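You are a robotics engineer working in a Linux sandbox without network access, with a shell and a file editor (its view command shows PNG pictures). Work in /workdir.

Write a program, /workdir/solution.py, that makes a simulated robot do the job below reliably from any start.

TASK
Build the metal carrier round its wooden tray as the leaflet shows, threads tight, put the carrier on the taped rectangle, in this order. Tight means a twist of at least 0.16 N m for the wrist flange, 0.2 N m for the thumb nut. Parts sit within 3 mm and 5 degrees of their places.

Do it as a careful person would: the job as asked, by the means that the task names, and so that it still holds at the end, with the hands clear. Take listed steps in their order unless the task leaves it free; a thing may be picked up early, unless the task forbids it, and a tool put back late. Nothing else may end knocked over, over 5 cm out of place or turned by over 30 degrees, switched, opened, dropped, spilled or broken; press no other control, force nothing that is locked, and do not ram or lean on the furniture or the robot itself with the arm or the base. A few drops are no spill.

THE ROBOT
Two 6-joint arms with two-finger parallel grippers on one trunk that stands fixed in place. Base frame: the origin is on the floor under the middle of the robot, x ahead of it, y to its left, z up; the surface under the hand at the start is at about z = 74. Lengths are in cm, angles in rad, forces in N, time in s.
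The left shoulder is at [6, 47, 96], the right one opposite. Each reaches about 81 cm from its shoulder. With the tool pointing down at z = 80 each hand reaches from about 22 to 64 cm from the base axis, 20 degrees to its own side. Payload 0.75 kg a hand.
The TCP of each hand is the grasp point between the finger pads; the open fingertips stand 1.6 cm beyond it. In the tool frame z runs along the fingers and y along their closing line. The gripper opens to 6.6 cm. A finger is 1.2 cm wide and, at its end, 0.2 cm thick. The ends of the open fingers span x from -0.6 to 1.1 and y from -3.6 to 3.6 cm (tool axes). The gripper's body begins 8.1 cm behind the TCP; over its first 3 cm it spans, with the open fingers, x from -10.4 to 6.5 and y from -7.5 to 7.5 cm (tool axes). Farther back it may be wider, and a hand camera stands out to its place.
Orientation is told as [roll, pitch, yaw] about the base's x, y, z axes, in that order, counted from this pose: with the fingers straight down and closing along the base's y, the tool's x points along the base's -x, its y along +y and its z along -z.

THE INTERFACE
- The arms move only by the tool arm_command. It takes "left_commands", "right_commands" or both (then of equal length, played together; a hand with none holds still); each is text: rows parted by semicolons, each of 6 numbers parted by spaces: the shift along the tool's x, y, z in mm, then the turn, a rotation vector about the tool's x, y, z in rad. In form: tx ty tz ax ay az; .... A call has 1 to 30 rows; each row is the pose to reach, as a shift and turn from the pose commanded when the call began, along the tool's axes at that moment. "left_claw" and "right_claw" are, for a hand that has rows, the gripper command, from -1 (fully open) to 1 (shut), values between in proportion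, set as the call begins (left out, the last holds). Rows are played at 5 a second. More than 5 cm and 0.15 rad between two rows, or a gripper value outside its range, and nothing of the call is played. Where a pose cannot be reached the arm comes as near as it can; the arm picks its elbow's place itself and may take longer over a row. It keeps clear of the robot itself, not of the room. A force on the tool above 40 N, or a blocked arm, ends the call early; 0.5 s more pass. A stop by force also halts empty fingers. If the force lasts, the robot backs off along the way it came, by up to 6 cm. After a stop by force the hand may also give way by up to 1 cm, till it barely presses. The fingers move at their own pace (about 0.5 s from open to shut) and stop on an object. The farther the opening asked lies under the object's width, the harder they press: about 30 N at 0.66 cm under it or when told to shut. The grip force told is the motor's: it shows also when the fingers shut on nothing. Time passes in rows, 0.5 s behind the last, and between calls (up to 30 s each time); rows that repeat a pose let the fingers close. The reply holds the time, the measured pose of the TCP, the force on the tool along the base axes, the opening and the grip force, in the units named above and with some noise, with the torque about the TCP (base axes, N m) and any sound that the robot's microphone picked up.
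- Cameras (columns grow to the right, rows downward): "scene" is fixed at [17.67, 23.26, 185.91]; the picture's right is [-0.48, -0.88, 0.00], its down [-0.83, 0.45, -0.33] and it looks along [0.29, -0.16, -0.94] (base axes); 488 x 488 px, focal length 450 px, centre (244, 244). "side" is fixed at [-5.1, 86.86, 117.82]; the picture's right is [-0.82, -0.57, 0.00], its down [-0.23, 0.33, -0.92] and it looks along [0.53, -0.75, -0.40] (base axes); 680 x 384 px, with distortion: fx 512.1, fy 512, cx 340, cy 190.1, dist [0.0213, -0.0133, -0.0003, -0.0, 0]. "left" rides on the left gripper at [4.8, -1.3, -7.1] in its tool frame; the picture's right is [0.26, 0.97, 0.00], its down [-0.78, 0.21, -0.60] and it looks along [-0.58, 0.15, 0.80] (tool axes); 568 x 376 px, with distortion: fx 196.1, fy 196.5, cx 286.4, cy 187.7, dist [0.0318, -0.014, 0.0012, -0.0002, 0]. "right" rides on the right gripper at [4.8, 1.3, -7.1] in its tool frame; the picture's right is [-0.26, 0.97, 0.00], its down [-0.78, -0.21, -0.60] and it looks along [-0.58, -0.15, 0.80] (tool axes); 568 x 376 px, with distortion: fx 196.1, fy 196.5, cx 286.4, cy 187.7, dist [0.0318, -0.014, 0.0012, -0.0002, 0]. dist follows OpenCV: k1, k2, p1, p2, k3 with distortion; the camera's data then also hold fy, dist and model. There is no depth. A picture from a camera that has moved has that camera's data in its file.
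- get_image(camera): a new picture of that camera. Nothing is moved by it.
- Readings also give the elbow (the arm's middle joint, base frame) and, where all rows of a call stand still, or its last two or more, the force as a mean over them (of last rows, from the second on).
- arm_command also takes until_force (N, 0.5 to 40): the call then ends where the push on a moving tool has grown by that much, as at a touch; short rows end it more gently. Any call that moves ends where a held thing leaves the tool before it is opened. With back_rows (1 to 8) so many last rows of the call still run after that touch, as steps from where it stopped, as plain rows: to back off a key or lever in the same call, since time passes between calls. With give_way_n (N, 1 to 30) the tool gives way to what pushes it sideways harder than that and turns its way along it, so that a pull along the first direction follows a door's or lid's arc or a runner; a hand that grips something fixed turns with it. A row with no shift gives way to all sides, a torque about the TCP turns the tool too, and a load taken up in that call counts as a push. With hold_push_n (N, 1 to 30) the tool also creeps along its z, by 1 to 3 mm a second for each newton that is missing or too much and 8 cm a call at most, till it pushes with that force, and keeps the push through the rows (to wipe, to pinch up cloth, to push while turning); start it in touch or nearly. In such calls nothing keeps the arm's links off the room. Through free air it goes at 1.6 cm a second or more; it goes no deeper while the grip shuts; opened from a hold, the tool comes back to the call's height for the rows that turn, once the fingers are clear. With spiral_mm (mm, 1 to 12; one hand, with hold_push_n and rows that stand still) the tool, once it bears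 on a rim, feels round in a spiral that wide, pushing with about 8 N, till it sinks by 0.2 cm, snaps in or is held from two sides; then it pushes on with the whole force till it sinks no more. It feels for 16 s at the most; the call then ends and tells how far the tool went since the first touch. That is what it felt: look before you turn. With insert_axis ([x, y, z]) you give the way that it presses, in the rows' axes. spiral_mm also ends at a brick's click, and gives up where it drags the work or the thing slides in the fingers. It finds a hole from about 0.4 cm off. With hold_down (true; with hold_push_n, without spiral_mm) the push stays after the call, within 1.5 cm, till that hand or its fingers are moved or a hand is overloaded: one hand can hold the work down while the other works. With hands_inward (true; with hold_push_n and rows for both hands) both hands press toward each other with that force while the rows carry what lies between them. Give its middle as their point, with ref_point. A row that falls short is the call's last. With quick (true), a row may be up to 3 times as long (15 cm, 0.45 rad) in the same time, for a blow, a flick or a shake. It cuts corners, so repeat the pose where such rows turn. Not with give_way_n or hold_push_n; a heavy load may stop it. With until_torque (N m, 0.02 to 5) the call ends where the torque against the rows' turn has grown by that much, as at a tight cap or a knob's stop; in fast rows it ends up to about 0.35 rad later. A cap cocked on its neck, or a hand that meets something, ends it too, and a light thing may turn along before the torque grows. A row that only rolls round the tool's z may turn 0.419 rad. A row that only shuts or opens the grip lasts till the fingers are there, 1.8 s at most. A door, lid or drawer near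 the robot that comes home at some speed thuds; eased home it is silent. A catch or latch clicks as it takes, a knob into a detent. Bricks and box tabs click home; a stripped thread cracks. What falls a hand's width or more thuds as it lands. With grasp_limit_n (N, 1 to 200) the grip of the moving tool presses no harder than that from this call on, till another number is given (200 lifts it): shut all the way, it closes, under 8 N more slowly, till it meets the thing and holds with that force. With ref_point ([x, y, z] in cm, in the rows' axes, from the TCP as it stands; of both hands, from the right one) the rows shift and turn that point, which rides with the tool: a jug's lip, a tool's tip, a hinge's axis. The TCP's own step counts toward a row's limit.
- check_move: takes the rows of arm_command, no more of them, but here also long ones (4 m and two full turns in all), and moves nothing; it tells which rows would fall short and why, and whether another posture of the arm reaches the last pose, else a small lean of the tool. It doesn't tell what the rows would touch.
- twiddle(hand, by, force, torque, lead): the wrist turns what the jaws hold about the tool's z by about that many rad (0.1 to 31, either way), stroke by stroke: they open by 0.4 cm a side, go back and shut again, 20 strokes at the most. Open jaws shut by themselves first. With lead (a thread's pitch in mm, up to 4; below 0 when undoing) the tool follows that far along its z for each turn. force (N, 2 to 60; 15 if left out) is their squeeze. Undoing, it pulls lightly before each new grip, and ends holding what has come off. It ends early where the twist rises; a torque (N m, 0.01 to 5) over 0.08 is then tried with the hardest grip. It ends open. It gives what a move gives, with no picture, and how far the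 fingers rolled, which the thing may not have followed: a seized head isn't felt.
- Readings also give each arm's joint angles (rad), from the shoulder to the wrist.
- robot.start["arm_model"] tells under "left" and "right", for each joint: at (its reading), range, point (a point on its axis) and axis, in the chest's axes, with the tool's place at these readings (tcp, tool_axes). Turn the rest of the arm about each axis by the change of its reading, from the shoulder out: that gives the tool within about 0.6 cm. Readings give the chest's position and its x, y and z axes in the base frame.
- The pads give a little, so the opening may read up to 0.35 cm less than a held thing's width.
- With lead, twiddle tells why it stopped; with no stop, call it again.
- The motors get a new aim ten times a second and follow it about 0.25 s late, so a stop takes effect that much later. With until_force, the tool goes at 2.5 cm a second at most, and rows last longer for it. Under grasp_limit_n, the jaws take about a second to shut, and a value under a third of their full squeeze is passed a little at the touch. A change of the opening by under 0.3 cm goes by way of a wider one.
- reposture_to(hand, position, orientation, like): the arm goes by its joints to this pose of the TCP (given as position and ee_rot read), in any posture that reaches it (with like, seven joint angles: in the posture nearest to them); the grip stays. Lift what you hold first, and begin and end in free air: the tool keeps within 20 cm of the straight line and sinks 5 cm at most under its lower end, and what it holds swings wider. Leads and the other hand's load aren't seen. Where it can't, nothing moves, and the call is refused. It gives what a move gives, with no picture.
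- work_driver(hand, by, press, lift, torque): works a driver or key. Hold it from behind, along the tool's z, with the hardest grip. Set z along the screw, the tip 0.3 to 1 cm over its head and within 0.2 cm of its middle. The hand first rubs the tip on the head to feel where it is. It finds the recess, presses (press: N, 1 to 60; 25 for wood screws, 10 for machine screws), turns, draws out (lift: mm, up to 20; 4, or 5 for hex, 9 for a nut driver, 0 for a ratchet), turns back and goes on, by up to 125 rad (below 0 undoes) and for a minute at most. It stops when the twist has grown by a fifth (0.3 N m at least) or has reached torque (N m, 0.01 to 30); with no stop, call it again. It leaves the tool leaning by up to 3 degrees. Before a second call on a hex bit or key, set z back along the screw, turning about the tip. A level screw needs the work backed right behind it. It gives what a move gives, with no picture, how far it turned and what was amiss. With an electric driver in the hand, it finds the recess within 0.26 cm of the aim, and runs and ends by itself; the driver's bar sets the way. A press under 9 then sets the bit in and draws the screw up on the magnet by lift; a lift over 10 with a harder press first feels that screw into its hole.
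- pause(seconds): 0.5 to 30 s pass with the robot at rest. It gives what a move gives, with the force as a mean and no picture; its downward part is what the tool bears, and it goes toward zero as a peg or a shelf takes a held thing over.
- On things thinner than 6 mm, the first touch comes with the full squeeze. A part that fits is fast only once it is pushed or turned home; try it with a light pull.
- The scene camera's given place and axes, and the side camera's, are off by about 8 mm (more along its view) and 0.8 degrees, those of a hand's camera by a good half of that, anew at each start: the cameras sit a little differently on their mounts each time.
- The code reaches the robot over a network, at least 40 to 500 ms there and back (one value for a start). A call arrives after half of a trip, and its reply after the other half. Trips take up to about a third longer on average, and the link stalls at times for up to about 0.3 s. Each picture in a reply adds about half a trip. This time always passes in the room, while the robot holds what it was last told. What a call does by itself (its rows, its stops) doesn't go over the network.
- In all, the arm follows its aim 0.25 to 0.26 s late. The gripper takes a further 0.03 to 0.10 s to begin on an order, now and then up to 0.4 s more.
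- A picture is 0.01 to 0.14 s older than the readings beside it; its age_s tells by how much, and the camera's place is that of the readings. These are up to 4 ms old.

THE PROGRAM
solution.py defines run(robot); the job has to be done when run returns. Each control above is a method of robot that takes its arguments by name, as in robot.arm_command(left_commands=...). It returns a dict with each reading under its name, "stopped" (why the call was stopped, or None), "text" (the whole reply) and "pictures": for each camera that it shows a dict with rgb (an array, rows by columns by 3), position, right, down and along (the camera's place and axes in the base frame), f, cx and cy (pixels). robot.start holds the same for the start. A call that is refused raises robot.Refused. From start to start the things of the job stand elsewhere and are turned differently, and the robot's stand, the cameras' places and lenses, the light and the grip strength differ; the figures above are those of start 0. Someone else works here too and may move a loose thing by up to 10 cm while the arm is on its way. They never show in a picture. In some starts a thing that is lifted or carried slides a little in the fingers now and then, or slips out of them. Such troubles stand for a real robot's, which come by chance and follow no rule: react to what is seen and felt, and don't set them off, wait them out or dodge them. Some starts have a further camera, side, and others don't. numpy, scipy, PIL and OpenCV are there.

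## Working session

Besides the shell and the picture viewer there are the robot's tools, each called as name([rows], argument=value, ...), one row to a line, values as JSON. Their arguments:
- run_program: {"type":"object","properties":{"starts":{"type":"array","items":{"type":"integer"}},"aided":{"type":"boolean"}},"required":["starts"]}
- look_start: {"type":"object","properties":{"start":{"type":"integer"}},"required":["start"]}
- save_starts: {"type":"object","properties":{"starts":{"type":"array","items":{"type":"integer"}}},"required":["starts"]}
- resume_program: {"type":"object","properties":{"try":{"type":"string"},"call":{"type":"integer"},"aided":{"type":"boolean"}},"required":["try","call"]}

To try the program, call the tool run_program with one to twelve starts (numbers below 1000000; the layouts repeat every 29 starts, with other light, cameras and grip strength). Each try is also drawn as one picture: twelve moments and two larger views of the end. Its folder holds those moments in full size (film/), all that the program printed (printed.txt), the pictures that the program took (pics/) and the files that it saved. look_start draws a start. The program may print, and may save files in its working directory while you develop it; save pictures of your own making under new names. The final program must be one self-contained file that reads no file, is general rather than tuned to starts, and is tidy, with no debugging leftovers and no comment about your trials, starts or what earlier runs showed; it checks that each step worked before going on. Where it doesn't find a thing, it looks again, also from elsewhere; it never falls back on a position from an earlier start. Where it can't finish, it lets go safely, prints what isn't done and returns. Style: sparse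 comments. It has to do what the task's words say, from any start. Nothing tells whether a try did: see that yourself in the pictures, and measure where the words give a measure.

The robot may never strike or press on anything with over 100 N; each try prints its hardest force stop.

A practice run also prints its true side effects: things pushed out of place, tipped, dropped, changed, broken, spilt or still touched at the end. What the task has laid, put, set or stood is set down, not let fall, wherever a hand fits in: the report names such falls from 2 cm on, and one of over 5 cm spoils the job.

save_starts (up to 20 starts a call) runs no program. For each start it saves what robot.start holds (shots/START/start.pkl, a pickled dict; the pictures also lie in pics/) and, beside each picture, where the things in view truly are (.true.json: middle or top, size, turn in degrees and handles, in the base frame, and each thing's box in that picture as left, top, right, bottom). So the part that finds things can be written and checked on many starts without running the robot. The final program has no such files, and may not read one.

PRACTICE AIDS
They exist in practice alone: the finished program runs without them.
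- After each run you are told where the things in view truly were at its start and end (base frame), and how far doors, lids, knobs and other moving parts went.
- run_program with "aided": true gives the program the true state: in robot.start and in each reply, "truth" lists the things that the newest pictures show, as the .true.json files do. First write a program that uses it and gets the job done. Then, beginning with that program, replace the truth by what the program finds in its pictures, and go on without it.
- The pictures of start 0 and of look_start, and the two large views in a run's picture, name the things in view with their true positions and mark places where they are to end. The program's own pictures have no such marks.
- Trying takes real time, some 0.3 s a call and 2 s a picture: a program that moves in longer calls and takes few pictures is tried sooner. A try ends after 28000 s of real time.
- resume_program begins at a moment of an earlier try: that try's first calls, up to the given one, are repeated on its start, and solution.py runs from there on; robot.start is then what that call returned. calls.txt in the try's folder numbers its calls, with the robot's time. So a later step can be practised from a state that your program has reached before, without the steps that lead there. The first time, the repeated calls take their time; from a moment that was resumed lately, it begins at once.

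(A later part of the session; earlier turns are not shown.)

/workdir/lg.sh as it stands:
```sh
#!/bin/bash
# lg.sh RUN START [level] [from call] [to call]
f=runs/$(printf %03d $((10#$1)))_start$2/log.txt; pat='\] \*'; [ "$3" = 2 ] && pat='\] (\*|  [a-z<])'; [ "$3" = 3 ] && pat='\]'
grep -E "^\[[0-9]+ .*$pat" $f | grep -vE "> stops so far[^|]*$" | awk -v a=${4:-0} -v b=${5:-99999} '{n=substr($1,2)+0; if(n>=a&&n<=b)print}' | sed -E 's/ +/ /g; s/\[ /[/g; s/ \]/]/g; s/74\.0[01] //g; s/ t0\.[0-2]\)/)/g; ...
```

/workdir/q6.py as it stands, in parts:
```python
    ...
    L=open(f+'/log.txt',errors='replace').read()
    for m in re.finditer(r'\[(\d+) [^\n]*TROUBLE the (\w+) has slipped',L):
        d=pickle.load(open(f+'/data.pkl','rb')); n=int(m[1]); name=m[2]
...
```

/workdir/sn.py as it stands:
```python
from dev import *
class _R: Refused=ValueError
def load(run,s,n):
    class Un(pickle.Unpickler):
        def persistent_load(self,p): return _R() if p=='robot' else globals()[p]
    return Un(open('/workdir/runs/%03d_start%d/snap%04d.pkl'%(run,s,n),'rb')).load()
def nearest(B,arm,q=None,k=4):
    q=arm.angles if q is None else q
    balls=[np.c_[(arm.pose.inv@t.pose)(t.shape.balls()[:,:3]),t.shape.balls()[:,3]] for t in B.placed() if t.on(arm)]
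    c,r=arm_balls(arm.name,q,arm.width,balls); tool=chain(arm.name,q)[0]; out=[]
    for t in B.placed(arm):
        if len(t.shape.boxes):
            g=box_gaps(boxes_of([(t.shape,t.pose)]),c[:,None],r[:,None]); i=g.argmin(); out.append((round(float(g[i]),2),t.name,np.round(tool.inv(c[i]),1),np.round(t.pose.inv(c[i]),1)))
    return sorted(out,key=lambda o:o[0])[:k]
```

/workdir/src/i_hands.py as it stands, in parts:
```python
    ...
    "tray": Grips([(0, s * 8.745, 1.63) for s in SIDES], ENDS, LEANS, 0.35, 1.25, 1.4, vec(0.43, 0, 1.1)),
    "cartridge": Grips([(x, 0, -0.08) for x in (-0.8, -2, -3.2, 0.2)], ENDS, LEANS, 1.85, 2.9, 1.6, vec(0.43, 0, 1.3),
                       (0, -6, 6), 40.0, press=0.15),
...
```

```bash
cd /workdir && k(){ echo "=== $1"; W=215 ./lg.sh 19 $1 2 $2 $3 | grep -E 'hunt|take|TROUBLE|LIES|DROP|installed|shift|drag' | sed -E 's/TROUBLE the/TR/; s/cartridge/c/g; s/[a-z_<>2]*<persist//'; }; k 11 150 215; k 19 322 590; k 24 184 425
```

```text
=== 11
[151 295s p54] taken w1.73 F[-0. 2. -11.] inhand [-0.12 0.03 0.29] T[-15.63 -18.48 5.1] y134 t91
[152 298s p54] * DROP c (27.81 17.34 79.58 y-115.7) 18 22
[155 301s p55] * LIES [([28.7, 14.0, 76.3], 176.0, 102), ([29.8, 33.3, 75.4], 9.0, 91), ([33.2, 33.7, 75.4], 9.0, 91), ([36.6, 34.1, 75.4], 9.0, 91), ([40.0, 34.4, 75.4], 9.0, 91)]
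[155 301s p55] * TR c has slipped out 
[158 304s p56] hunt 55 left c ('(30.36 12.44 75.38 y-122.4 t1.0)', 'tilt0.0', 'sh0.94') {}
[164 310s p59] * take left c (31.56 10.86 78.31 y-123.9 t6.8) lean0 skew0 cost0.0
[167 315s p60] * TR c has to be taken another way 
[168 317s p60] * take left c (32.56 10.59 78.32 y-124.3 t8.1) lean0 skew0 cost0.0
[170 319s p61] * TR c has to be taken another way 
[171 321s p61] * take left c (32.74 10.43 77.77 y-123.5 t6.6) lean-30 skew0 cost0.6
[186 346s p63] * TR fingers miss the c 
[188 348s p64] hunt 63 left c ('(35.78 8.58 75.83 y-122.4 t0.7)', 'tilt0.0', 'sh0.98') {}
[190 351s p65] * take left c (35.46 8.20 76.08 y-125.5 t0.3) lean0 skew0 cost0.0
[193 360s p66] * TR c has to be taken another way 
[194 363s p66] * take left c (35.77 8.62 76.18 y-123.3 t3.2) lean0 skew0 cost0.0
[205 377s p67] * TR fingers miss the c 
[207 379s p68] hunt 67 left c NO {}
[209 382s p69] hunt 68 left c NO {}
[211 386s p70] hunt 69 left c NO {}
[213 389s p71] hunt 70 left c NO {}
[215 394s p72] hunt 71 scene c ('(57.02 16.42 78.34 y81.6 t1.7)', 'tilt0.0', 'sh0.85') {}
=== 19
[323 552s p93] taken w1.71 F[-1. -1. -10.] inhand [-0.03 -0.02 0.21] T[21.72 11.14 5.1] y-62 t91
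[325 562s p93] * DROP c (37.62 12.88 93.61 y60.4 t4.0) 54 65
[328 564s p94] * LIES [([33.4, 35.9, 75.4], -18.0, 91), ([40.5, 5.7, 75.7], -45.0, 91), ([42.7, 3.3, 75.7], 136.0, 91), ([42.9, 32.3, 75.4], -18.0, 91), ([36.8, 12.4, 76.7], 140.0, 87)]
[328 564s p94] * TR c has slipped out 
[331 567s p95] hunt 94 left c NO {}
[333 571s p96] hunt 95 left c ('(36.23 34.53 76.54 y-106.7 t2.0)', 'tilt0.0', 'sh0.90') {}
[335 574s p97] * take left c (35.03 35.44 77.15 y-103.8 t13.5) lean-15 skew0 cost0.1
[348 592s p99] * TR fingers miss the c 
[350 594s p100] hunt 99 left c NO {}
[352 598s p101] hunt 100 left c NO {}
[354 601s p102] hunt 101 left c ('(40.10 33.05 75.22 y70.4 t5.2)', 'tilt0.0', 'sh0.91') {}
[358 606s p104] * take left c (34.15 35.95 75.52 y-110.4) lean-15 skew0 cost0.2
[367 618s p106] taken w1.72 F[2. -2. -10.] inhand [0.02 -0.03 0.15] T[15.92 23.13 5.1] y-63 t91
[381 641s p110] * installed c [0.08 -0.02 0.09|-0.0 -0.0 -0.0] T[-0.01 -0.13 1.7] y93 t91
[381 641s p110] * take left c (42.74 32.45 76.15 y70.9 t2.1) lean0 skew0 cost0.0
[394 663s p112] * TR fingers miss the c 
[394 663s p112] * take left c (43.53 32.44 75.42 y-110.6) lean0 skew0 cost0.0
[403 679s p114] taken w1.80 F[0. 1. -10.] inhand [0.01 -0.01 0.13] T[20.33 13.87 5.2] y-62 t91
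[490 811s p142] * installed c [-0.08 0.36 0.00|0.0 -1.5 0.2] T[0.07 3.05 1.7] y-87 t91
[490 811s p142] * take left c (43.17 31.88 76.29 y69.2 t6.7) lean0 skew0 cost0.0
[493 821s p143] * TR c is not where it should be 
[503 829s p148] hunt 147 left c NO {}
[505 831s p149] hunt 148 left c ('(56.26 18.30 77.82 y-112.1 t1.8)', 'tilt0.0', 'sh0.80') {}
[507 835s p150] * TR c cannot be brought to its place 
[509 837s p151] hunt 150 left c ('(42.85 7.96 78.20 y-161.8 t0.5)', 'tilt0.0', 'sh1.00') {}
[511 841s p152] * take left c (42.37 6.54 78.49 y-142.5 t6.6) lean0 skew0 cost0.8
[513 844s p153] * TR c has to be taken another way 
[513 844s p153] * take left c (41.16 6.65 76.52 y-135.1 t3.9) lean0 skew0 cost0.4
[522 856s p155] taken w1.82 F[-0. -0. -8.] inhand [-0.55 -0.01 0.37] T[0.14 -3.25 5.4] y-88 t91
[570 929s p172] * TR c does not sit right 
[570 929s p172] * take left c (33.98 12.21 76.11 y50.0 t2.6) lean0 skew0 cost0.0
[577 943s p173] * TR fingers do not get round the c 
[578 945s p173] * take left c (34.00 12.28 76.08 y50.0 t2.1) lean0 skew0 cost0.0
[586 962s p175] * TR fingers do not get round the c 
[587 964s p175] * TR c cannot be brought to its place 
=== 24
[185 300s p62] taken w1.77 F[-2. 1. -9.] inhand [-0.05 0.04 0.2] T[-22.51 -12.76 5.1] y145 t91
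[186 303s p62] * DROP c (43.37 33.56 83.19 y-31.2 t0.4) 10 44
[189 306s p63] * LIES [([31.6, 35.6, 75.4], 14.0, 91), ([34.0, 25.4, 75.2], -34.0, 98), ([34.4, 17.3, 75.7], 138.0, 91), ([41.7, 37.5, 75.4], 30.0, 91), ([41.8, 29.7, 76.0], 49.0, 91)]
[189 306s p63] * TR c has slipped out 
[192 309s p64] hunt 63 left c ('(41.82 30.08 75.62 y-38.0 t1.2)', 'tilt0.0', 'sh0.90') {}
[194 312s p65] * take left c (41.82 30.03 75.74 y-38.2 t1.5) lean0 skew0 cost0.0
[204 326s p67] taken w1.76 F[-2. 0. -9.] inhand [0.05 0.01 -0.41] T[-13.91 -9.32 5.7] y-180 t91
[240 383s p79] * installed c [-0.27 -0.18 0.39|0.0 1.0 -1.3] T[0.14 -3.4 1.7] y-94 t91
[240 383s p79] * take left c (31.42 35.85 75.36 y-78.2) lean-15 skew0 cost0.2
[250 401s p81] taken w1.76 F[-2. 1. -10.] inhand [-0.05 -0.01 0.14] T[-11.61 -20.84 5.2] y146 t91
[251 404s p81] * DROP c (35.51 23.56 87.18 y-91.0 t0.8) 20 35
[254 407s p82] * LIES [([18.3, 0.7, 5.5], -146.0, 91), ([34.0, 25.4, 75.2], -34.0, 98), ([34.1, 17.6, 75.7], 137.0, 91), ([41.7, 37.5, 75.4], 28.0, 91), ([36.8, 15.2, 75.7], 134.0, 91)]
[254 407s p82] * TR c has slipped out 
[257 410s p83] hunt 82 left c NO {}
[259 412s p84] hunt 83 left c NO {}
[261 415s p85] hunt 84 left c NO {}
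[263 418s p86] hunt 85 left c ('(38.17 36.78 75.34 y102.3 t3.4)', 'tilt0.0', 'sh0.87') {}
[267 422s p88] * take left c (41.05 37.57 76.97 y101.5 t2.5) lean-15 skew0 cost0.2
[277 439s p90] taken w1.73 F[-1. 0. -10.] inhand [0.09 -0.04 -0.03] T[-19.37 -14.91 5.2] y144 t90
[295 472s p94] * installed c [-0.07 0.28 0.38|0.0 -0.8 1.8] T[-0.04 -0.06 1.7] y-86 t91
[295 472s p94] * take left c (34.10 25.86 74.76 y-118.0 t2.5) lean0 skew0 cost0.0
[304 488s p96] taken w1.81 F[-2. 2. -9.] inhand [-0.3 -0.01 -0.04] T[-5.56 -12.3 5.] y98 t99
[318 512s p100] * installed c [-0.48 -0.05 0.24|-0.0 -0.8 -0.5] T[0.21 3.4 1.7] y-90 t91
[318 512s p100] * take left c (41.40 37.95 75.36 y-78.2) lean0 skew0 cost0.0
[320 518s p101] * TR c is not where it should be 
[330 526s p106] hunt 105 left c NO {}
[332 529s p107] hunt 106 left c NO {}
[334 531s p108] hunt 107 left c NO {}
[336 533s p109] hunt 108 left c NO {}
[338 537s p110] hunt 109 scene c ('(56.67 34.56 78.44 y-81.5 t0.6)', 'tilt0.0', 'sh0.82') {}
[340 542s p111] * TR c cannot be brought to its place 
[342 544s p112] hunt 111 left c NO {}
[344 546s p113] hunt 112 left c NO {}
[346 549s p114] hunt 113 left c NO {}
[348 551s p115] hunt 114 left c NO {}
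[350 555s p116] hunt 115 scene c NO {}
[353 561s p117] hunt 116 scene c NO {}
[355 567s p118] hunt 117 left c NO {}
[357 571s p119] hunt 118 left c ('(44.79 9.44 75.72 y-133.5 t0.9)', 'tilt0.0', 'sh0.90') {}
[359 576s p120] * take left c (44.85 9.52 75.97 y-134.8 t1.4) lean0 skew6 cost4.2
[371 598s p121] * TR fingers miss the c 
[373 602s p122] hunt 121 left c NO {}
[375 605s p123] hunt 122 left c ('(44.21 19.72 78.04 y133.8)', 'tilt0.0', 'sh0.87') {}
[377 609s p124] * take left c (43.96 18.77 78.25 y135.0 t2.2) lean15 skew0 cost0.6
[381 615s p126] * TR c is not where it should be 
[386 624s p128] * take left c (44.27 18.47 78.51 y133.3 t2.4) lean15 skew0 cost0.7
[390 630s p130] * TR c is not where it should be 
[395 638s p132] * take left c (43.57 18.54 78.39 y137.8) lean15 skew0 cost0.8
[399 643s p134] * TR c is not where it should be 
[404 651s p136] * take left c (43.72 18.67 78.50 y137.7 t4.3) lean15 skew0 cost0.7
[416 668s p138] * TR fingers miss the c 
[418 670s p139] hunt 138 left c NO {}
[420 675s p140] hunt 139 left c NO {}
[422 679s p141] hunt 140 left c NO {}
[424 682s p142] hunt 141 left c NO {}
```

```bash
cd /workdir && cat vw.py | head -40; cat q1.py; python vw.py 19:26:55:r 19:28:56:r 19:11:55:r 19:19:94:r 19:21:61:r 19:2:70:r s=1.5 c=2
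```

```text
# vw.py RUN:START:pic[,pic..][:r|a|c] ... [s=scale] [c=cols]   r raw, a all believed things, default = fits; add z to crop to the last fit
from ba import *
def show(spec,s):
    run,st,pics,*mode=spec.split(':'); mode=(mode or [''])[0]; d=loadrun('%03d_start%s'%(int(run),st)); out=[]
    for i in map(int,pics.split(',')):
        v=view_of(d,i); S=v.p['state']
        fits={f['i']:f for f in v.p['fits']}
        items=[(SH(S[j][0]),Pose(*f['rel'])) for j,f in fits.items()]
        if 'a' in mode: items=[(SH(n),v.cam.inv@Pose(*T)) for n,T in S if T is not None]
        if 'l' in mode: items=items[-1:]
        crop=None
        if 'z' in mode:
            sh,rel=items[-1]; uv=v.project(rel(visible(v,sh,rel,v.fing)[:,:3])); a=np.maximum(uv.min(0)-25,0).astype(int); b=(uv.max(0)+25).astype(int); crop=(*a,*b)
        out.append(lab(draw(v,[] if 'r' in mode else items,s,crop,v.fing,col=(255,255,0),gam=.75),'%s p%d'%(st,i)))
    return out
if __name__=='__main__':
    o=dict(a.split('=') for a in sys.argv[1:] if '=' in a)
    ims=[i for a in sys.argv[1:] if '=' not in a for i in show(a,int(o.get('s',1)))]
    mont(ims,int(o.get('c',min(len(ims),3 if o.get('s','1')=='1' else 2))))
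from sn import *
from ba import loadrun, view_of
B=load(18,44,370); d=loadrun('018_start44')
def mkview(B,d,i):
    p=dict(d['pics'][i]); p['rgb']=cv2.imdecode(p['rgb'],1); v=View(p); v.eye=B.scene if p['cam']=='scene' else next(a for a in B.arms if a.name==p['cam']); v.q=p['q']
    if p['cam']!='scene': v.eye.width=p['width']
    return v
t=[t for t in B.cartridges if t.base is None][0]
for i in (117,118,119):
    v=mkview(B,d,i)
    f0=B.fit
    allf=[]
    def f(*a,**k):
        r=f0(*a,**k); allf.append(r); return r
    B.fit=f
    c=B.candidates(v,t,None,0)
    B.fit=f0
    taken = boxes_of((x.shape, x.pose) for x in B.placed(t))
    for r in sorted(allf,key=lambda r:-r.score)[:5]: print(i,np.round(r.pose.p,1),round(np.degrees(r.pose.yaw)),'sh%.2f ti%.2f part%.2f'%(r.share,r.tint,r.part), r in c, np.round(box_gaps(taken, r.pose(t.shape.balls()[:, :3]), 0),2))
print([ (x.name,np.round(x.pose.p,1)) for x in (B.pad,B.carrier)], t.last)Traceback (most recent call last):
  File "/workdir/vw.py", line 18, in <module>
    ims=[i for a in sys.argv[1:] if '=' not in a for i in show(a,int(o.get('s',1)))]
                                                                 ~~~^^^^^^^^^^^^^^
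ValueError: invalid literal for int() with base 10: '1.5'
```

View /workdir/v/a.png

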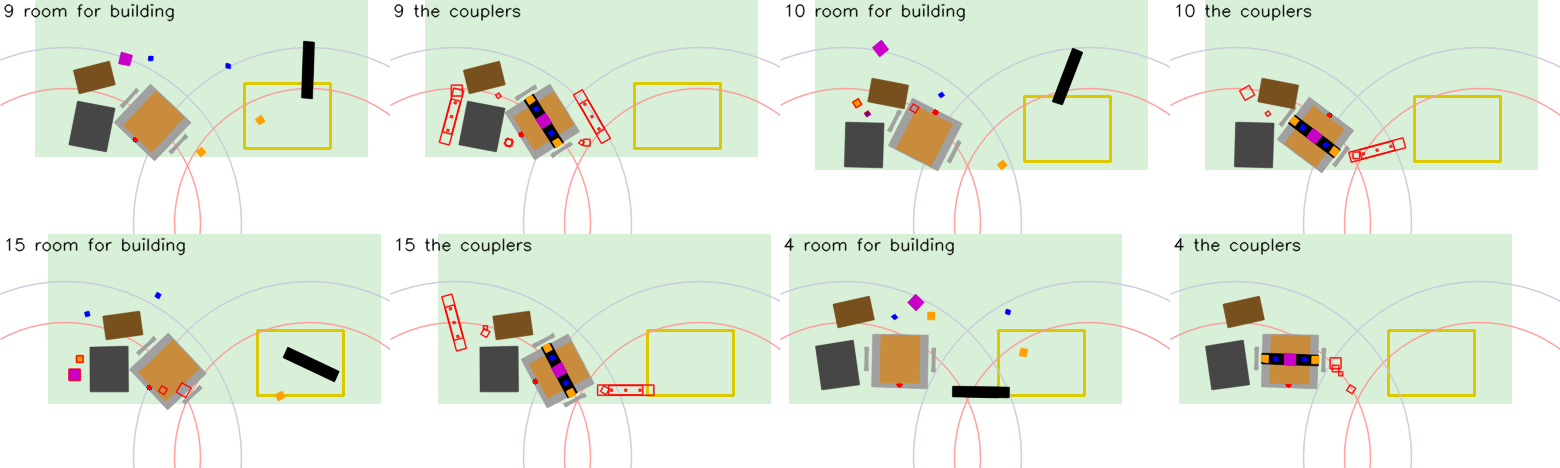

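```bash
cd /workdir && python vw.py 19:26:55:r 19:28:56:r 19:11:55:r 19:19:94:r 19:21:61:r 19:2:70:r s=1 c=3
```

```text
(no output)
```

View /workdir/v/a.png

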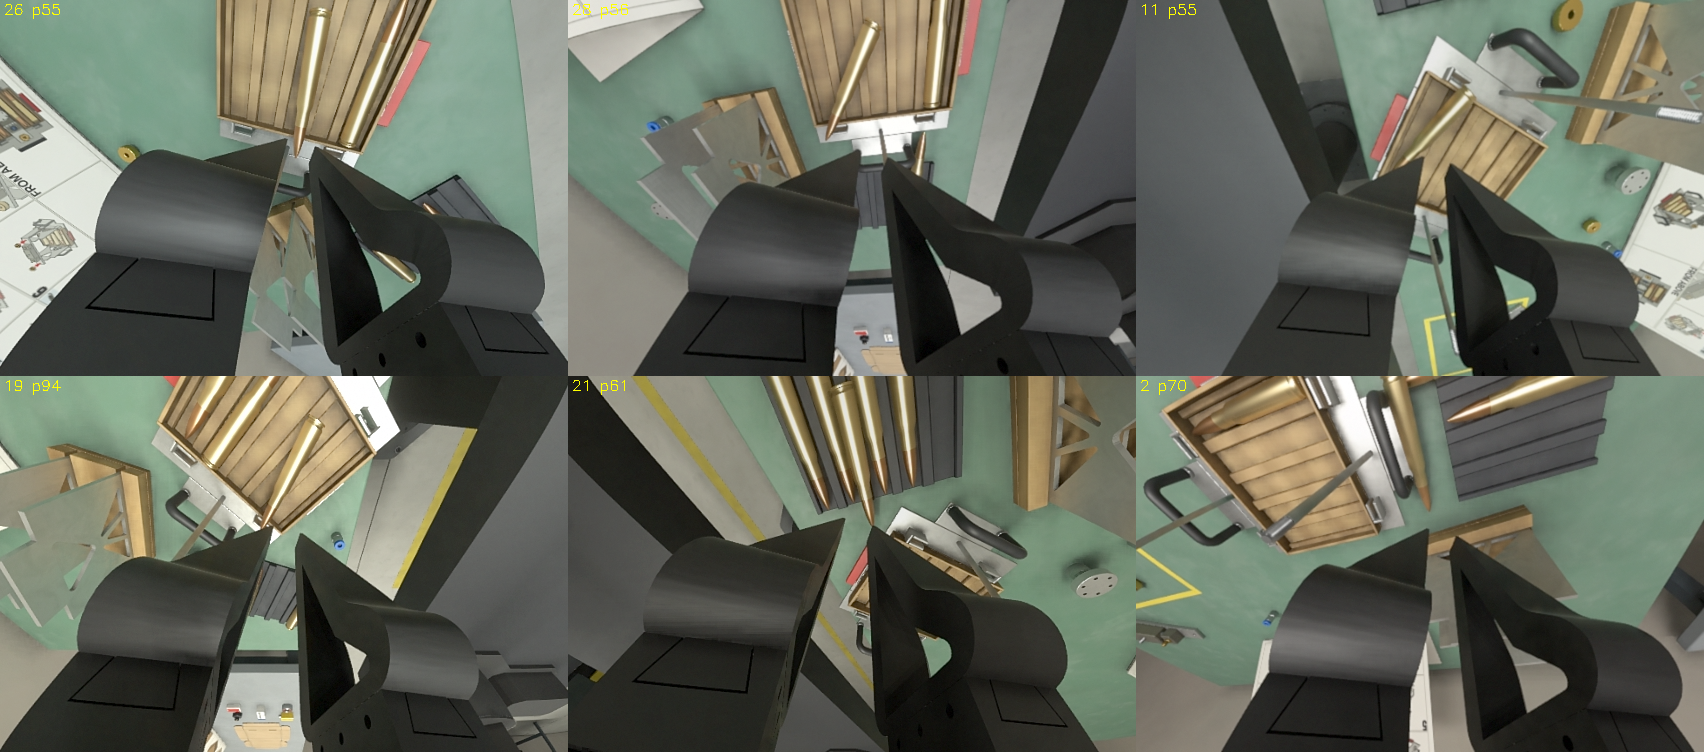

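```bash
cd /workdir && cat src/d_vision.py && grep -n -A16 'def cartridge_shape' src/c_parts.py && grep -n -A22 'def tray_shape' src/c_parts.py && sed -n 1,25p src/c_parts.py
```

```text
# ---------------------------------------------------------------- vision

def ramp(x, a, b):
    return np.clip((x - a) / (b - a), 0, 1)


class View:
    """A picture with its lens; its pose has x to the right, y down and z along the view."""

    def __init__(self, pic):
        self.rgb = np.asarray(pic["rgb"])
        u, _, vt = np.linalg.svd(np.c_[pic["right"], pic["down"], pic["along"]])
        self.told = self.pose = Pose(pic["position"], u @ vt)
        self.f = vec(pic["f"], pic.get("fy", pic["f"]))
        self.c = vec(pic["cx"], pic["cy"]) - 0.5
        self.dist = np.array(pic.get("dist", np.zeros(5)), float)
        self.size = vec(*self.rgb.shape[1::-1])
        self.smooth = cv2.GaussianBlur(self.rgb.astype(np.float32), (0, 0), 0.7)
        r, g, b = cv2.split(self.smooth)
        total = r + g + b + 40
        self.feat = cv2.merge([np.sqrt(total / 3) / 5, 4 * (2 * g - r - b) / total, 2.5 * (r - b) / total])
        self.maps = {}

    def project(self, P):
        x, y = (P[..., i] / np.maximum(P[..., 2], 0.5) for i in (0, 1))
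        k1, k2, p1, p2, _ = self.dist
        r2 = np.minimum(x * x + y * y, 3.5)
        k = 1 + k1 * r2 + k2 * r2 * r2
        return np.stack([x * k + 2 * p1 * x * y + p2 * (r2 + 2 * x * x),
                         y * k + p1 * (r2 + 2 * y * y) + 2 * p2 * x * y], -1) * self.f + self.c

    def inside(self, uv, border=3):
        return np.all((uv > border) & (uv < self.size - 1 - border), -1)

    def pick(self, maps, layer, uv, outside):
        at = np.clip(uv + 0.5, 0, self.size - 1).astype(int)
        return np.where(self.inside(uv, 0), maps[layer, at[..., 1], at[..., 0]], outside)

    def soften(self, name, size):
        """The maps of that name, each spread over so many pixels."""
        if (name, size) not in self.maps:
            disc = cv2.getStructuringElement(cv2.MORPH_ELLIPSE, (2 * int(size / 3) + 1,) * 2)
            self.maps[name, size] = np.array([cv2.GaussianBlur(cv2.dilate(m, disc), (0, 0), 0.35 * size)
                                              for m in getattr(self, name)])
        return self.maps[name, size]

    def oriented(self):
        """For 12 directions, how much of an edge with that normal lies at each pixel."""
        gx, gy = (cv2.Sobel(self.feat, cv2.CV_32F, i, 1 - i, ksize=3) / 8 for i in (1, 0))
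        xx, xy, yy = (sum(cv2.split(m)) for m in (gx * gx, gx * gy, gy * gy))
        length = np.hypot(xx - yy, 2 * xy) + 1e-9
        power, c, s = (xx + yy) / (xx + yy + 0.05 ** 2), (xx - yy) / length / 2, xy / length
        turns = np.arange(12, dtype=np.float32) * np.float32(PI / 6)
        return [power * np.square(np.square(np.square(0.5 + c * np.cos(a) + s * np.sin(a)))) for a in turns]

    def colours(self):
        """How much each pixel has of each colour, with the table's green as the white balance."""
        r, g, b = cv2.split(self.smooth + 5)
        u, v, light = np.log(r / g), np.log(b / g), (r + g + b) / 3
        green = (u + v < -0.28) & (np.abs(u - v) < 0.36) & (g > 55)
        level = 105.0
        if green.sum() > 2000:
            u, v, level = u - np.median(u[green]) - 0.25, v - np.median(v[green]) - 0.18, np.median(light[green])
        out = np.zeros((10,) + u.shape, np.float32)
        out[TAPE] = ramp(-v, 0.4, 0.65) * ramp(u, 0.24, 0.14)
        fringe = ramp(-v, 0.15, 0.25) * ramp(u + 0.4 * v, -0.18, -0.26)
        out[DARK] = ramp(light / level, 0.8, 0.55)
        out[GROUND] = np.maximum(ramp(np.hypot(u + 0.25, v + 0.18), 0.19, 0.09), np.maximum(out[TAPE], fringe))
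        out[RED] = ramp(u, 0.3, 0.55) * ramp(v, -0.5, -0.3)
        out[WARM] = ramp(u - v, 0.15, 0.4) * ramp(u, -0.04, 0.1) * (1 - out[RED])
        out[BLUE] = ramp(v - u, 0.2, 0.5)
        out[GREY] = ramp(np.hypot(u, v), 0.26, 0.14) * ramp(light / level, 0.5, 0.7)
        out[WHITE] = out[GREY] * ramp(light / level, 1.1, 1.4)
        out[BRASS] = np.max([out[WARM], out[TAPE], 0.8 * ramp(u, -0.16, -0.06) * ramp(light / level, 1.1, 1.4)], 0)
        out[OTHER] = 1 - out[GROUND]
        return out


def unhidden(view, pts, others):
    """Which points of the camera's frame are in the picture with nothing before them."""
    seen = (pts[:, 2] > 2) & view.inside(view.project(pts))
    for shape, rel, margin in others:
        back = rel.inv
        seen[seen] = ~shape.hides(back.p, back(pts[seen]), margin)
    return seen


def visible(view, shape, rel, others, px=4.0):
    """Place, direction and weight of the edge points that show of a shape at pose rel in the camera's frame."""
    step = 0.1 * 1.5 ** round(np.log(max(px * max(norm(rel.p), 9) / view.f[0], 0.1) / 0.1) / np.log(1.5))
    E = shape.edges(rel.inv.p, round(step, 3))
    return E[unhidden(view, rel(E[:, :3]), [*others, (shape, rel, -0.02)])]


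def normals(view, E, rel):
    P = rel(E[:, :3])
    uv = view.project(P)
    t = (view.project(P + 0.01 * E[:, 3:6] @ rel.R.T) - uv) / 0.01
    w = E[:, 6] * np.minimum(norm(t, axis=1) * P[:, 2] / view.f[0], 1)
    t = unit(t)
    return P, uv, np.c_[-t[:, 1], t[:, 0]], w


def slopes(view, P, n, origin):
    """How far each point moves along its normal in the picture as its body is nudged."""
    uv = view.project(P)
    g = np.stack([np.sum((view.project(P + 0.01 * e) - uv) * n, 1) / 0.01 for e in I3], 1)
    return np.c_[g, np.cross(P - origin, g)]


def matches(view, E, rel, sigma):
    """Soft matches to the picture's edges: residuals in pixels, weights, slopes, and the share matched."""
    P, uv, n, w = normals(view, E, rel)
    reach = int(2.5 * sigma + 2)
    s = np.arange(-reach, reach + 0.01, 0.5)
    at = uv[:, None, None] + s[:, None, None] * n[:, None, None] + vec(-1.5, 0, 1.5)[:, None] * (n[:, ::-1] * (1, -1))[:, None, None]
    at = at.reshape(len(E), -1, 2).astype(np.float32)
    F = cv2.remap(view.feat, at, None, cv2.INTER_LINEAR, borderMode=cv2.BORDER_REPLICATE)
    F = F.reshape(len(E), len(s), 3, 3).mean(2)
    g = norm(F[:, 2:] - F[:, :-2], axis=2)
    a, b, c = g[:, :-2], g[:, 1:-1], g[:, 2:]
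    peak = (b >= a) & (b > c)
    off = s[2:-2] + 0.25 * np.where(peak, (a - c) / np.minimum(a - 2 * b + c, -1e-9), 0)
    p = peak * b ** 2 / (b ** 2 + 0.05 ** 2) * (0.5 + np.minimum(b, 0.4) / 0.8) * np.exp(-0.5 * (off / sigma) ** 2)
    total = p.sum(1)
    share = w @ np.minimum(p.max(1) / 0.5, 1) / (w.sum() + 1e-9)
    return (p * off).sum(1) / (total + 1e-9), w * total / (total + 0.12), slopes(view, P, n, rel.p), share


def tint(view, spots, rels, maps=None):
    """How well the colours of the picture suit the spots, for each of the poses."""
    if not len(spots):
        return np.full(rels.p.shape[:-1], 0.5)
    maps = view.colours if maps is None else maps
    return view.pick(maps, spots[:, 3].astype(int), view.project(rels(spots[:, :3])), 0.4) @ spots[:, 4] / spots[:, 4].sum()


def lined(view, pts, rels, size):
    """How much the picture's edges run along the x of each of the poses, at these points."""
    uv = view.project(rels(pts))
    along = view.project(rels(pts + 0.1 * EX)) - uv
    layer = np.round(np.arctan2(along[..., 0], -along[..., 1]) * 12 / PI).astype(int) % 12
    return view.pick(view.soften("oriented", size), layer, uv, 0.2).mean(-1)


def peaks(points, scores, apart, count):
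    """Indices of the best scores that lie apart from each other."""
    out, scores = [], scores.copy()
    while len(out) < count and scores.max(initial=-np.inf) > -np.inf:
        out.append(scores.argmax())
        scores[np.abs(points - points[out[-1]]).max(1) < apart] = -np.inf
    return out


def rough_poses(view, E, spots, rel, root):
    """Searches the poses that root allows, from coarse to fine; gives the best few, in units of root."""
    E = E[::1 + len(E) // 140]
    P, _, n, w = normals(view, E, rel)
    J = slopes(view, P, n, rel.p) @ root
    power, axes = np.linalg.eigh(2 * J.T @ (J * w[:, None]) / w.sum())
    scale = np.sqrt(np.maximum(power, 1e-6))
    layer = np.round(np.arctan2(n[:, 1], n[:, 0]) * 12 / PI).astype(int) % 12
    kept, reach = np.zeros((1, 6)), 2.6 * scale
    for size, count in ((12, 14), (6, 8), (3, 3)):
        steps = np.floor(reach / size + 0.4)
        if size > 3 and len(kept) * np.prod(2 * np.floor(2 * reach / size + 0.4) + 1) < 5000:
            continue
        stride = size * max(1.0, (len(kept) * np.prod(2 * steps + 1) / 12000) ** 0.3)
        near = grid(*(stride * np.arange(-k, k + 1) for k in np.floor(reach / stride + 0.4)))
        tried = (kept[:, None] + near).reshape(-1, 6)
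        Z = (tried / scale) @ axes.T
        rels = rel.nudged(Z @ root.T)
        score = view.pick(view.soften("oriented", size), layer, view.project(rels(E[:, :3])), 0.2) @ w / w.sum()
        score += 0.4 * tint(view, spots, rels) - 0.006 * (Z * Z).sum(1)
        kept, reach = tried[peaks(tried, score, 1.5 * size, count)], np.minimum(reach, 0.6 * stride)
    return (kept / scale) @ axes.T


class Fit:
    """The pose of a shape in the camera's frame, fitted to the picture from a guess with a covariance."""

    def __init__(self, view, shape, guess, cov, others=()):
        self.rel, self.share, self.tint, self.seen, self.part, self.score = guess, 0.0, 0.0, 0.0, 0.0, -1.0
        E = visible(view, shape, guess, others, 5.0)
        if E[:, 6].sum() < 3:
            return
        root = np.linalg.cholesky(cov)
        spots = shape.spots[unhidden(view, guess(shape.spots[:, :3]), others)]
        tries = [self.refine(view, shape, guess, root, z, others, spots, (2.5, 2, 1.5))
                 for z in rough_poses(view, E, spots, guess, root)]
        z = max(tries, key=lambda t: t[0])[1]
        self.score, z = self.refine(view, shape, guess, root, z, others, spots, (1.2, 1, 1))
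        self.off = norm(z)
        E = shape.edges(self.rel.inv.p, 0.506)
        E = E[~shape.hides(self.rel.inv.p, E[:, :3], -0.02)]
        self.length = 0.5 * E[unhidden(view, self.rel(E[:, :3]), others), 6].sum()
        self.part = 2 * self.length / (E[:, 6].sum() + 1e-9)

    def refine(self, view, shape, guess, root, z, others, spots, sigmas):
        self.rel = guess.nudged(root @ z)
        E = visible(view, shape, self.rel, others, 3.5)
        self.seen = E[:, 6].sum()
        if self.seen < 3:
            return -1.0, z
        for sigma in sigmas:
            r, w, J, self.share = matches(view, E, self.rel, sigma)
            w = w * 0.6 / sigma ** 2
            self.info, self.pull = J.T @ (J * w[:, None]), J.T @ (w * r)
            self.at = self.rel
            z = z + np.linalg.solve(root.T @ self.info @ root + np.eye(6), root.T @ self.pull - z)
            self.rel = guess.nudged(root @ z)
        self.tint = float(tint(view, spots, self.rel))
        return self.share + 0.4 * self.tint - 0.006 * z @ z, z

    def verdict(self):
        """The pose by the picture alone, and its weight."""
        rel = self.at.nudged(np.linalg.solve(self.info + spread(0.5, 0.5, 0.5, 8, 8, 8), self.pull))
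        noise = lever(rel.p) @ spread(*[0.03] * 3, *[0.0012] * 3) @ lever(rel.p).T
        noise += spread(0.02, 0.02, 0.003 * norm(rel.p), *[0.003] * 3)
        return rel, np.linalg.solve(np.eye(6) + self.info @ noise, self.info)
55:def cartridge_shape():
56-    S = Shape()
57-    S.cone((-6.8, 0, 0), (-6.68, 0, 0), 1.0, ends=(1.5, 0.5))
58-    S.cone((-6.25, 0, 0), (0.72, 0, 0), 1.04, 0.93, ends=(1, 0))
59-    S.cone((0.72, 0, 0), (1.6, 0, 0), 0.93, 0.7)
60-    S.cone((1.6, 0, 0), (3.04, 0, 0), 0.7, ends=(0, 1.5))
61-    S.cone((3.04, 0, 0), (4.3, 0, 0), 0.65, 0.6)
62-    S.cone((4.3, 0, 0), (5.5, 0, 0), 0.6, 0.47)
63-    S.cone((5.5, 0, 0), (6.8, 0, 0), 0.47, 0.05, w=2)
64-    S.bulk((-6.8, 2), (-1, 1), (-1, 1))
65-    S.bulk((2, 6.8), (-0.6, 0.6), (-0.6, 0.6))
66-    S.paint(grid((-6, -4, -2, 0, 2, 4, 5), (-0.45, 0.45), [0.3]), WARM)
67-    return S
68-
69-
70-def pad_shape(x=7.22, y=8.5, z=1.02, floor=0.3, rib=0.54):
71-    S = Shape()
37:def tray_shape(x=7.3, y=8.9, z=2.2, wall=0.31, floor=0.42, rib=0.98, rib_half=0.545, rib_x=6.85):
38-    S = Shape()
39-    S.block((-x, x), (-y, y), (0, floor), 0)
40-    S.bulk((-x, x), (-y, y), (0, floor))
41-    for outline in (oblong(x, y, z), oblong(x - wall, y - wall, z), oblong(x, y, 0)):
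42-        S.loop(outline)
43-    for s in SIDES:
44-        for xs, ys in (((s * x, s * (x - wall)), (-y, y)), ((-x, x), (s * y, s * (y - wall)))):
45-            S.block(xs, ys, (0, z), 0)
46-            S.bulk(xs, ys, (0, z))
47-        for middle in (0.5 * s * PITCH, 1.5 * s * PITCH):
48-            S.block((-rib_x, rib_x), (middle - rib_half, middle + rib_half), (floor, rib))
49-        S.block((-rib_x, rib_x), (s * (2.5 * PITCH - rib_half), s * (y - wall)), (floor, rib))
50-    S.paint(grid((-6, -2, 2, 6), (-7.6, -2.5, 2.5, 7.6), [1.5]), WARM, 2)
51-    S.paint(np.r_[grid((-9, 9), (-6, 0, 6), [0]), grid((-5, 0, 5), (-10.6, 10.6), [0])], GROUND, 0.7)
52-    return S
53-
54-
55-def cartridge_shape():
56-    S = Shape()
57-    S.cone((-6.8, 0, 0), (-6.68, 0, 0), 1.0, ends=(1.5, 0.5))
58-    S.cone((-6.25, 0, 0), (0.72, 0, 0), 1.04, 0.93, ends=(1, 0))
59-    S.cone((0.72, 0, 0), (1.6, 0, 0), 0.93, 0.7)


ROD, ROD_TOP, SLOT, HANDLE, HANDLE_Z, FRAME = 9.7, 17.8, 8.1, 12.9, 5.4, 0.4
PITCH, NIPPLE = 3.4, 5.5


def carrier_shape(x=10.6, y=9.38, win_x=5.54, win_y=7.84, ear_x=13.6, ear_y=4.48, post=3.8, bar=0.56, rod=0.29,
                  stop=1.35, tab=0.68, jaw=2.5, gap=0.22, flare=0.36, cheek=0.61, face=0.35):
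    S = Shape()
    S.block((-4, 4), (-10.8, -y), (0, tab))
    S.bulk((-x, x), (-10.8, y), (0, FRAME))
    for s in SIDES:
        for xs, ys in (((s * win_x, s * x), (-y, y)), ((-win_x, win_x), (s * win_y, s * y)),
                       ((s * x, s * ear_x), (-ear_y, ear_y))):
            S.loop(grid(xs, ys, [face])[[0, 1, 3, 2]])
        S.block((-3, 3), (s * 9.1, s * 9.35), (FRAME, stop))
        S.post(s * ROD, (FRAME, ROD_TOP - 0.2), rod, ends=(0.5, 0))
        S.cone((s * ROD, 0, ROD_TOP - 0.2), (s * ROD, 0, ROD_TOP), rod, 0.2, ends=(0, 1))
        S.cone((s * HANDLE, 0.8 - post, HANDLE_Z), (s * HANDLE, post - 0.8, HANDLE_Z), bar)
        S.bulk((-3, 3), (s * 9.1, s * 9.35), (0, stop))
        S.bulk((s * ROD - 0.3, s * ROD + 0.3), (-0.3, 0.3), (0, ROD_TOP))
        S.bulk((s * HANDLE - 0.5, s * HANDLE + 0.5), (-4.3, 4.3), (HANDLE_Z - 0.5, HANDLE_Z + 0.5))
        for t in SIDES:
            S.bulk((s * HANDLE - 0.6, s * HANDLE + 0.6), (t * 3.2, t * 4.4), (0, HANDLE_Z))
            S.cone((s * HANDLE, t * post, 0.8), (s * HANDLE, t * post, HANDLE_Z - 0.8), bar)
```

```bash
cd /workdir && cat src/b_shape.py && sed -n 70,105p src/c_parts.py && cat ba.py | head -30 && sed -n 1,75p src/e_world.py
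```

```text
# ---------------------------------------------------------------- shapes

GROUND, WARM, BRASS, RED, BLUE, GREY, WHITE, DARK, TAPE, OTHER = range(10)
SIDES = (-1, 1)


def circle(c, r, n, axis=EZ):
    u = unit(np.cross(axis, EY if abs(axis[1]) < 0.9 else EX))
    t = np.arange(n)[:, None] * 2 * PI / n
    return np.asarray(c, float) + r * (np.cos(t) * u + np.sin(t) * np.cross(axis, u))


def oblong(x, y, z):
    return np.array([(-x, -y, z), (x, -y, z), (x, y, z), (-x, y, z)], float)


class Shape:
    """A rigid thing: edges and colours for the cameras, solids that hide things, boxes to keep clear of."""
    FACES = 12

    def __init__(self):
        self.lines, self.cones, self.cache = [], [], {}
        self.solids, self.boxes, self.spots = np.zeros((0, self.FACES, 4)), np.zeros((0, 2, 3)), np.zeros((0, 5))

    def line(self, a, b, w=1.0, n1=(0, 0, 0), n2=(0, 0, 0)):
        self.lines.append(np.r_[a, b, n1, n2, w].astype(float))

    def loop(self, pts, w=1.0, normal=(0, 0, 0)):
        for a, b in zip(pts, np.roll(pts, -1, 0)):
            self.line(a, b, w, normal, normal)

    def ring(self, c, r, w=1.0, axis=EZ):
        self.loop(circle(c, r * 1.006, 20, axis), w)

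    def solid(self, pts, w=0.0):
        pts = np.asarray(pts, float)
        eq = ConvexHull(pts).equations
        eq = eq[np.unique(eq.round(4) + 0.0, axis=0, return_index=True)[1]]
        self.solids = np.r_[self.solids, [np.r_[eq, np.tile([0, 0, 0, -1.0], (self.FACES - len(eq), 1))]]]
        on = np.abs(pts @ eq[:, :3].T + eq[:, 3]) < 1e-3
        for i, j in itertools.combinations(range(len(pts)), 2) if w else ():
            faces = np.flatnonzero(on[i] & on[j])
            if len(faces) == 2:
                self.line(pts[i], pts[j], w, eq[faces[0], :3], eq[faces[1], :3])

    def block(self, x, y, z, w=1.0):
        self.solid(grid(x, y, z), w)

    def cone(self, a, b, ra, rb=None, w=1.0, ends=(0, 0)):
        a, b, rb = vec(*a), vec(*b), rb or ra
        axis = unit(b - a)
        self.solid(np.r_[circle(a, ra * 0.98, 10, axis), circle(b, rb * 0.98, 10, axis)])
        self.cones.append((a, b, ra, rb, w))
        for c, r, e in ((a, ra, ends[0]), (b, rb, ends[1])):
            if e:
                self.ring(c, r, e, axis)

    def post(self, x, z, r, w=1.0, ends=(0, 1)):
        self.cone((x, 0, z[0]), (x, 0, z[1]), r, r, w, ends)

    def bulk(self, x, y, z):
        ends = np.c_[x, y, z]
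        self.boxes = np.r_[self.boxes, [[ends.mean(0), np.abs(ends[1] - ends[0]) / 2]]]

    def paint(self, pts, colour, w=1.0):
        pts = np.asarray(pts, float).reshape(-1, 3)
        self.spots = np.r_[self.spots, np.c_[pts, np.tile([colour, w / len(pts)], (len(pts), 1))]]

    def add(self, other, at):
        """Takes in another shape that stands at a pose within this one."""
        self.lines += [np.r_[at(L[:3]), at(L[3:6]), at.R @ L[6:9], at.R @ L[9:12], L[12]] for L in other.lines]
        self.cones += [(at(a), at(b), *rest) for a, b, *rest in other.cones]
        faces = other.solids[..., :3] @ at.R.T
        self.solids = np.r_[self.solids, np.dstack([faces, other.solids[..., 3] - faces @ at.p])]
        self.spots = np.r_[self.spots, np.c_[at(other.spots[:, :3]), other.spots[:, 3:] * (1, 0.2)]]
        return self

    def edges(self, eye, step):
        """Points, directions and weights of the edges that face the eye."""
        if step not in self.cache:
            out = [np.zeros((0, 13))]
            for L in self.lines:
                d = L[3:6] - L[:3]
                n = max(1, int(round(norm(d) / step)))
                rest = np.r_[unit(d), L[6:12], L[12] * min(1.0, norm(d) / n / step)]
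                out.append(np.c_[L[:3] + (np.arange(n)[:, None] + 0.5) / n * d, np.tile(rest, (n, 1))])
            self.cache[step] = np.vstack(out)
        E = self.cache[step]
        f1, f2 = (np.sum((eye - E[:, :3]) * E[:, i:i + 3], 1) for i in (6, 9))
        crease = (np.minimum(f1, f2) > 0) & (np.abs(f1 - f2) > 1e-9)
        out = [np.c_[E[:, :6], E[:, 12] * np.where(crease, 0.6, 1)][np.maximum(f1, f2) >= 0]]
        for a, b, ra, rb, w in self.cones:
            axis, length = unit(b - a), norm(b - a)
            along = (eye - a) @ axis
            off = eye - a - along * axis
            c = (ra + (rb - ra) * along / length) / (norm(off) + 1e-9)
            if w and abs(c) < 0.95:
                n = max(1, int(round(length / step)))
                t = (np.arange(n)[:, None] + 0.5) / n
                for s in SIDES:
                    r = c * unit(off) + s * np.sqrt(1 - c * c) * skew(axis) @ unit(off)
                    d = b + rb * r - a - ra * r
                    rest = np.r_[unit(d), w * min(1.0, length / n / step)]
                    out.append(np.c_[a + ra * r + t * d, np.tile(rest, (n, 1))])
        return np.vstack(out)

    def hides(self, eye, pts, margin):
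        """Which points lie behind or inside this shape, seen from the eye."""
        S = self.solids.astype(np.float32)
        at_eye = (S[:, :, :3] @ eye + S[:, :, 3] - margin).astype(np.float32)
        rate = S[:, :, :3] @ (pts - eye).T.astype(np.float32)
        rate[np.abs(rate) < 1e-7] = 1e-7
        t = -at_eye[:, :, None] / rate
        enter, leave = np.where(rate < 0, t, 0).max(1), np.where(rate > 0, t, 1).min(1)
        return (np.minimum(leave, 1) > np.maximum(enter, 0)).any(0)

    def balls(self):
        """Centres and radii of balls that cover the boxes."""
        if "balls" not in self.cache:
            out = []
            for middle, half in self.boxes:
                r = np.clip(half.min(), 0.15, 1.5)
                span = np.maximum(half - r, 0)
                pts = middle + grid(*(np.linspace(-s, s, 1 + int(np.ceil(2 * s / 2.2))) for s in span))
                out.append(np.c_[pts, np.full(len(pts), r)])
            self.cache["balls"] = np.vstack(out)
        return self.cache["balls"]
def pad_shape(x=7.22, y=8.5, z=1.02, floor=0.3, rib=0.54):
    S = Shape()
    S.block((-x, x), (-y, y), (0, floor))
    S.bulk((-x, x), (-y, y), (0, floor))
    for middle in PITCH * np.arange(-2.5, 3):
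        S.block((-x, x), np.clip((middle - rib, middle + rib), -y, y), (floor, z), 0.6)
    S.paint(grid((-5.5, 0, 5.5), PITCH * np.arange(-1.5, 2), [z]), DARK, 1)
    S.paint(grid((-6, -2, 2, 6), (-7.5, -3.4, 0, 3.4, 7.5), [z]), OTHER, 1)
    S.paint(np.r_[grid((-9, 9), (-6, 0, 6), [0]), grid((-5, 0, 5), (-10.3, 10.3), [0])], GROUND, 0.7)
    return S


def plate_shape(x=0.2, y=6.6, z=15.0, shoulder=12.36, tab=4.0, a=3.48, az=11.58, bz=7.0, sill=2.17, c=1.45, cz=5.8,
                d=2.1, e=5.57, f=0.5, fz=6.7):
    S = Shape()
    for ys, zs in (((-y, y), (0, shoulder)), ((-tab, tab), (shoulder, z))):
        S.block((-x, x), ys, zs, 0)
        S.bulk((-x, x), ys, zs)
    half = [(y, 0), (y, shoulder), (tab, shoulder), (tab, z)]
    outline = half + [(-u, v) for u, v in half[::-1]]
    holes = [[(-a, az), (a, az), (0, bz)], [(-c, sill), (c, sill), (0, cz)]]
    holes += [[(s * d, sill), (s * e, sill), (s * f, fz)] for s in SIDES]
    for s in SIDES:
        S.loop([(s * x, u, v) for u, v in outline])
        for hole in holes:
            S.loop([(s * x, u, v) for u, v in hole], 0.5, s * EX)
    for u, v in outline:
        S.line((-x, u, v), (x, u, v), 2)
    return S


def rack_shape(x=4.5, y=7.03, z=2.7, board=0.9, slot=2.5, gap=0.25):
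    S = Shape()
    S.block((-x, x), (-y, y), (0, board))
    S.bulk((-x, x), (-y, y), (0, z))
    for xs in ((-x, -slot - gap), (gap - slot, slot - gap), (slot + gap, x)):
from dev import *
import inspect
from scipy.spatial import cKDTree
MAKE=dict(leaflet=leaflet_shape,rectangle=tape_shape,carrier=carrier_shape,tray=tray_shape,pad=pad_shape,rack=rack_shape,head=head_shape,flange=flange_shape,nut=nut_shape,coupler=coupler_shape,cartridge=cartridge_shape,plate=plate_shape)
_S={}
def SH(n):
    if n not in _S: _S[n]=MAKE[n]()
    return _S[n]
def loadrun(r):
    d=pickle.load(open(f'/workdir/runs/{r}/data.pkl','rb')); d['run']=r
    return d
def view_of(d,i):
    p=dict(d['pics'][i]); p['rgb']=cv2.imdecode(p['rgb'],1); v=View(p); v.p=p; v.i=i; v.run=d['run']
    x=d['x'][p['cam']] if 0 else p['x']
    m=Pose(*p['mount']).nudged(x[6:])
    v.mount=m
    v.cam=m if p['cam']=='scene' else chain(p['cam'],p['q']+x[:6])[0]@m
    v.fing=[] if p['cam']=='scene' else [(finger_shape(round(p['width'],1)),m.inv,0.12)]
    return v
def others_of(v,skip,rel=None):
    out=list(v.fing)
    fix=Pose() if rel is None else rel@(v.cam.inv@Pose(*v.p['state'][skip][1])).inv
    for j,(n,T) in enumerate(v.p['state']):
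        if T is not None and j!=skip and len(SH(n).solids) and norm(T[0]-v.cam.p)<50: out.append((SH(n),fix@v.cam.inv@Pose(*T),0.06))
    return out
def collect(runs,name,far=28,part=.3):
    out=[]
    for r in runs:
        d=loadrun(r)
        for i,p in enumerate(d['pics']):


# ---------------------------------------------------------------- things and cameras

class Mark:
    """Where a thing stands on the table, for as long as nothing moves it."""
    LOOSE = spread(3, 3, 0.01, 0.001, 0.001, 0.3)

    def __init__(self, pose, shift=0.3, turn=0.03):
        self.first = self.pose = flat(*pose.p[:2], pose.yaw)
        self.cov = spread(shift, shift, 0.01, 0.001, 0.001, turn)


class Thing:
    """A part. It stands on the table at its mark, or rides on its base (a hand or another thing) at rel.

    Home is where it ought to ride, and play the covariance of rel about that. A round part may also lie on its side,
    at that tilt, or upside down.
    """

    def __init__(self, name, shape, period, weight, side):
        self.name, self.shape, self.period, self.weight = name, shape, period, weight
        self.upright, self.tilt, self.side = shape, 0.0, side
        self.base = self.rel = self.home = self.mark = self.play = self.last = self.origin = None
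        self.radius = norm(np.abs(shape.boxes).sum(1), axis=1).max() if len(shape.boxes) else 0.0

    @property
    def stack(self):
        """The things that it rides on, from the bottom up, and itself."""
        return (self.base.stack if isinstance(self.base, Thing) else []) + [self]

    @property
    def known(self):
        return bool(self.stack[0].mark or self.stack[0].base)

    @property
    def pose(self):
        return self.mark.pose if self.base is None else self.base.pose @ self.rel

    def put(self, pose):
        if self.base is None:
            self.mark.pose = pose
        else:
            self.rel = self.base.pose.inv @ pose

    def stand(self, pose, shift=0.3, turn=0.03):
        self.base, self.mark = None, Mark(pose, shift, turn)

    def ride(self, base, rel, play):
        self.base, self.rel, self.home, self.play, self.mark = base, rel, rel, play, None

    def tip(self, tilt):
        if self.side:
            self.tilt, self.shape, self.period = tilt, tipped(self.upright, tilt)[1], 2 * PI * (0 < tilt < PI)

    def lose(self):
        self.last = self.pose.p
        self.base = self.mark = None

    def on(self, other):
        return other in self.stack or self.stack[0].base is other


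class Eye:
    """The scene camera, with what is known of its errors: x[6:] nudges it."""
    DOUBT = vec(*[1e-3] * 6, 1.0, 1.0, 1.8, 0.012, 0.012, 0.012)

    def __init__(self, name, mount):
        self.name, self.mount, self.x, self.cov = name, mount, np.zeros(12), spread(*self.DOUBT)

    def angles_of(self, view):
        return np.zeros(6)

    def camera(self, q):
        """The camera's pose, and how each error nudges it."""
```

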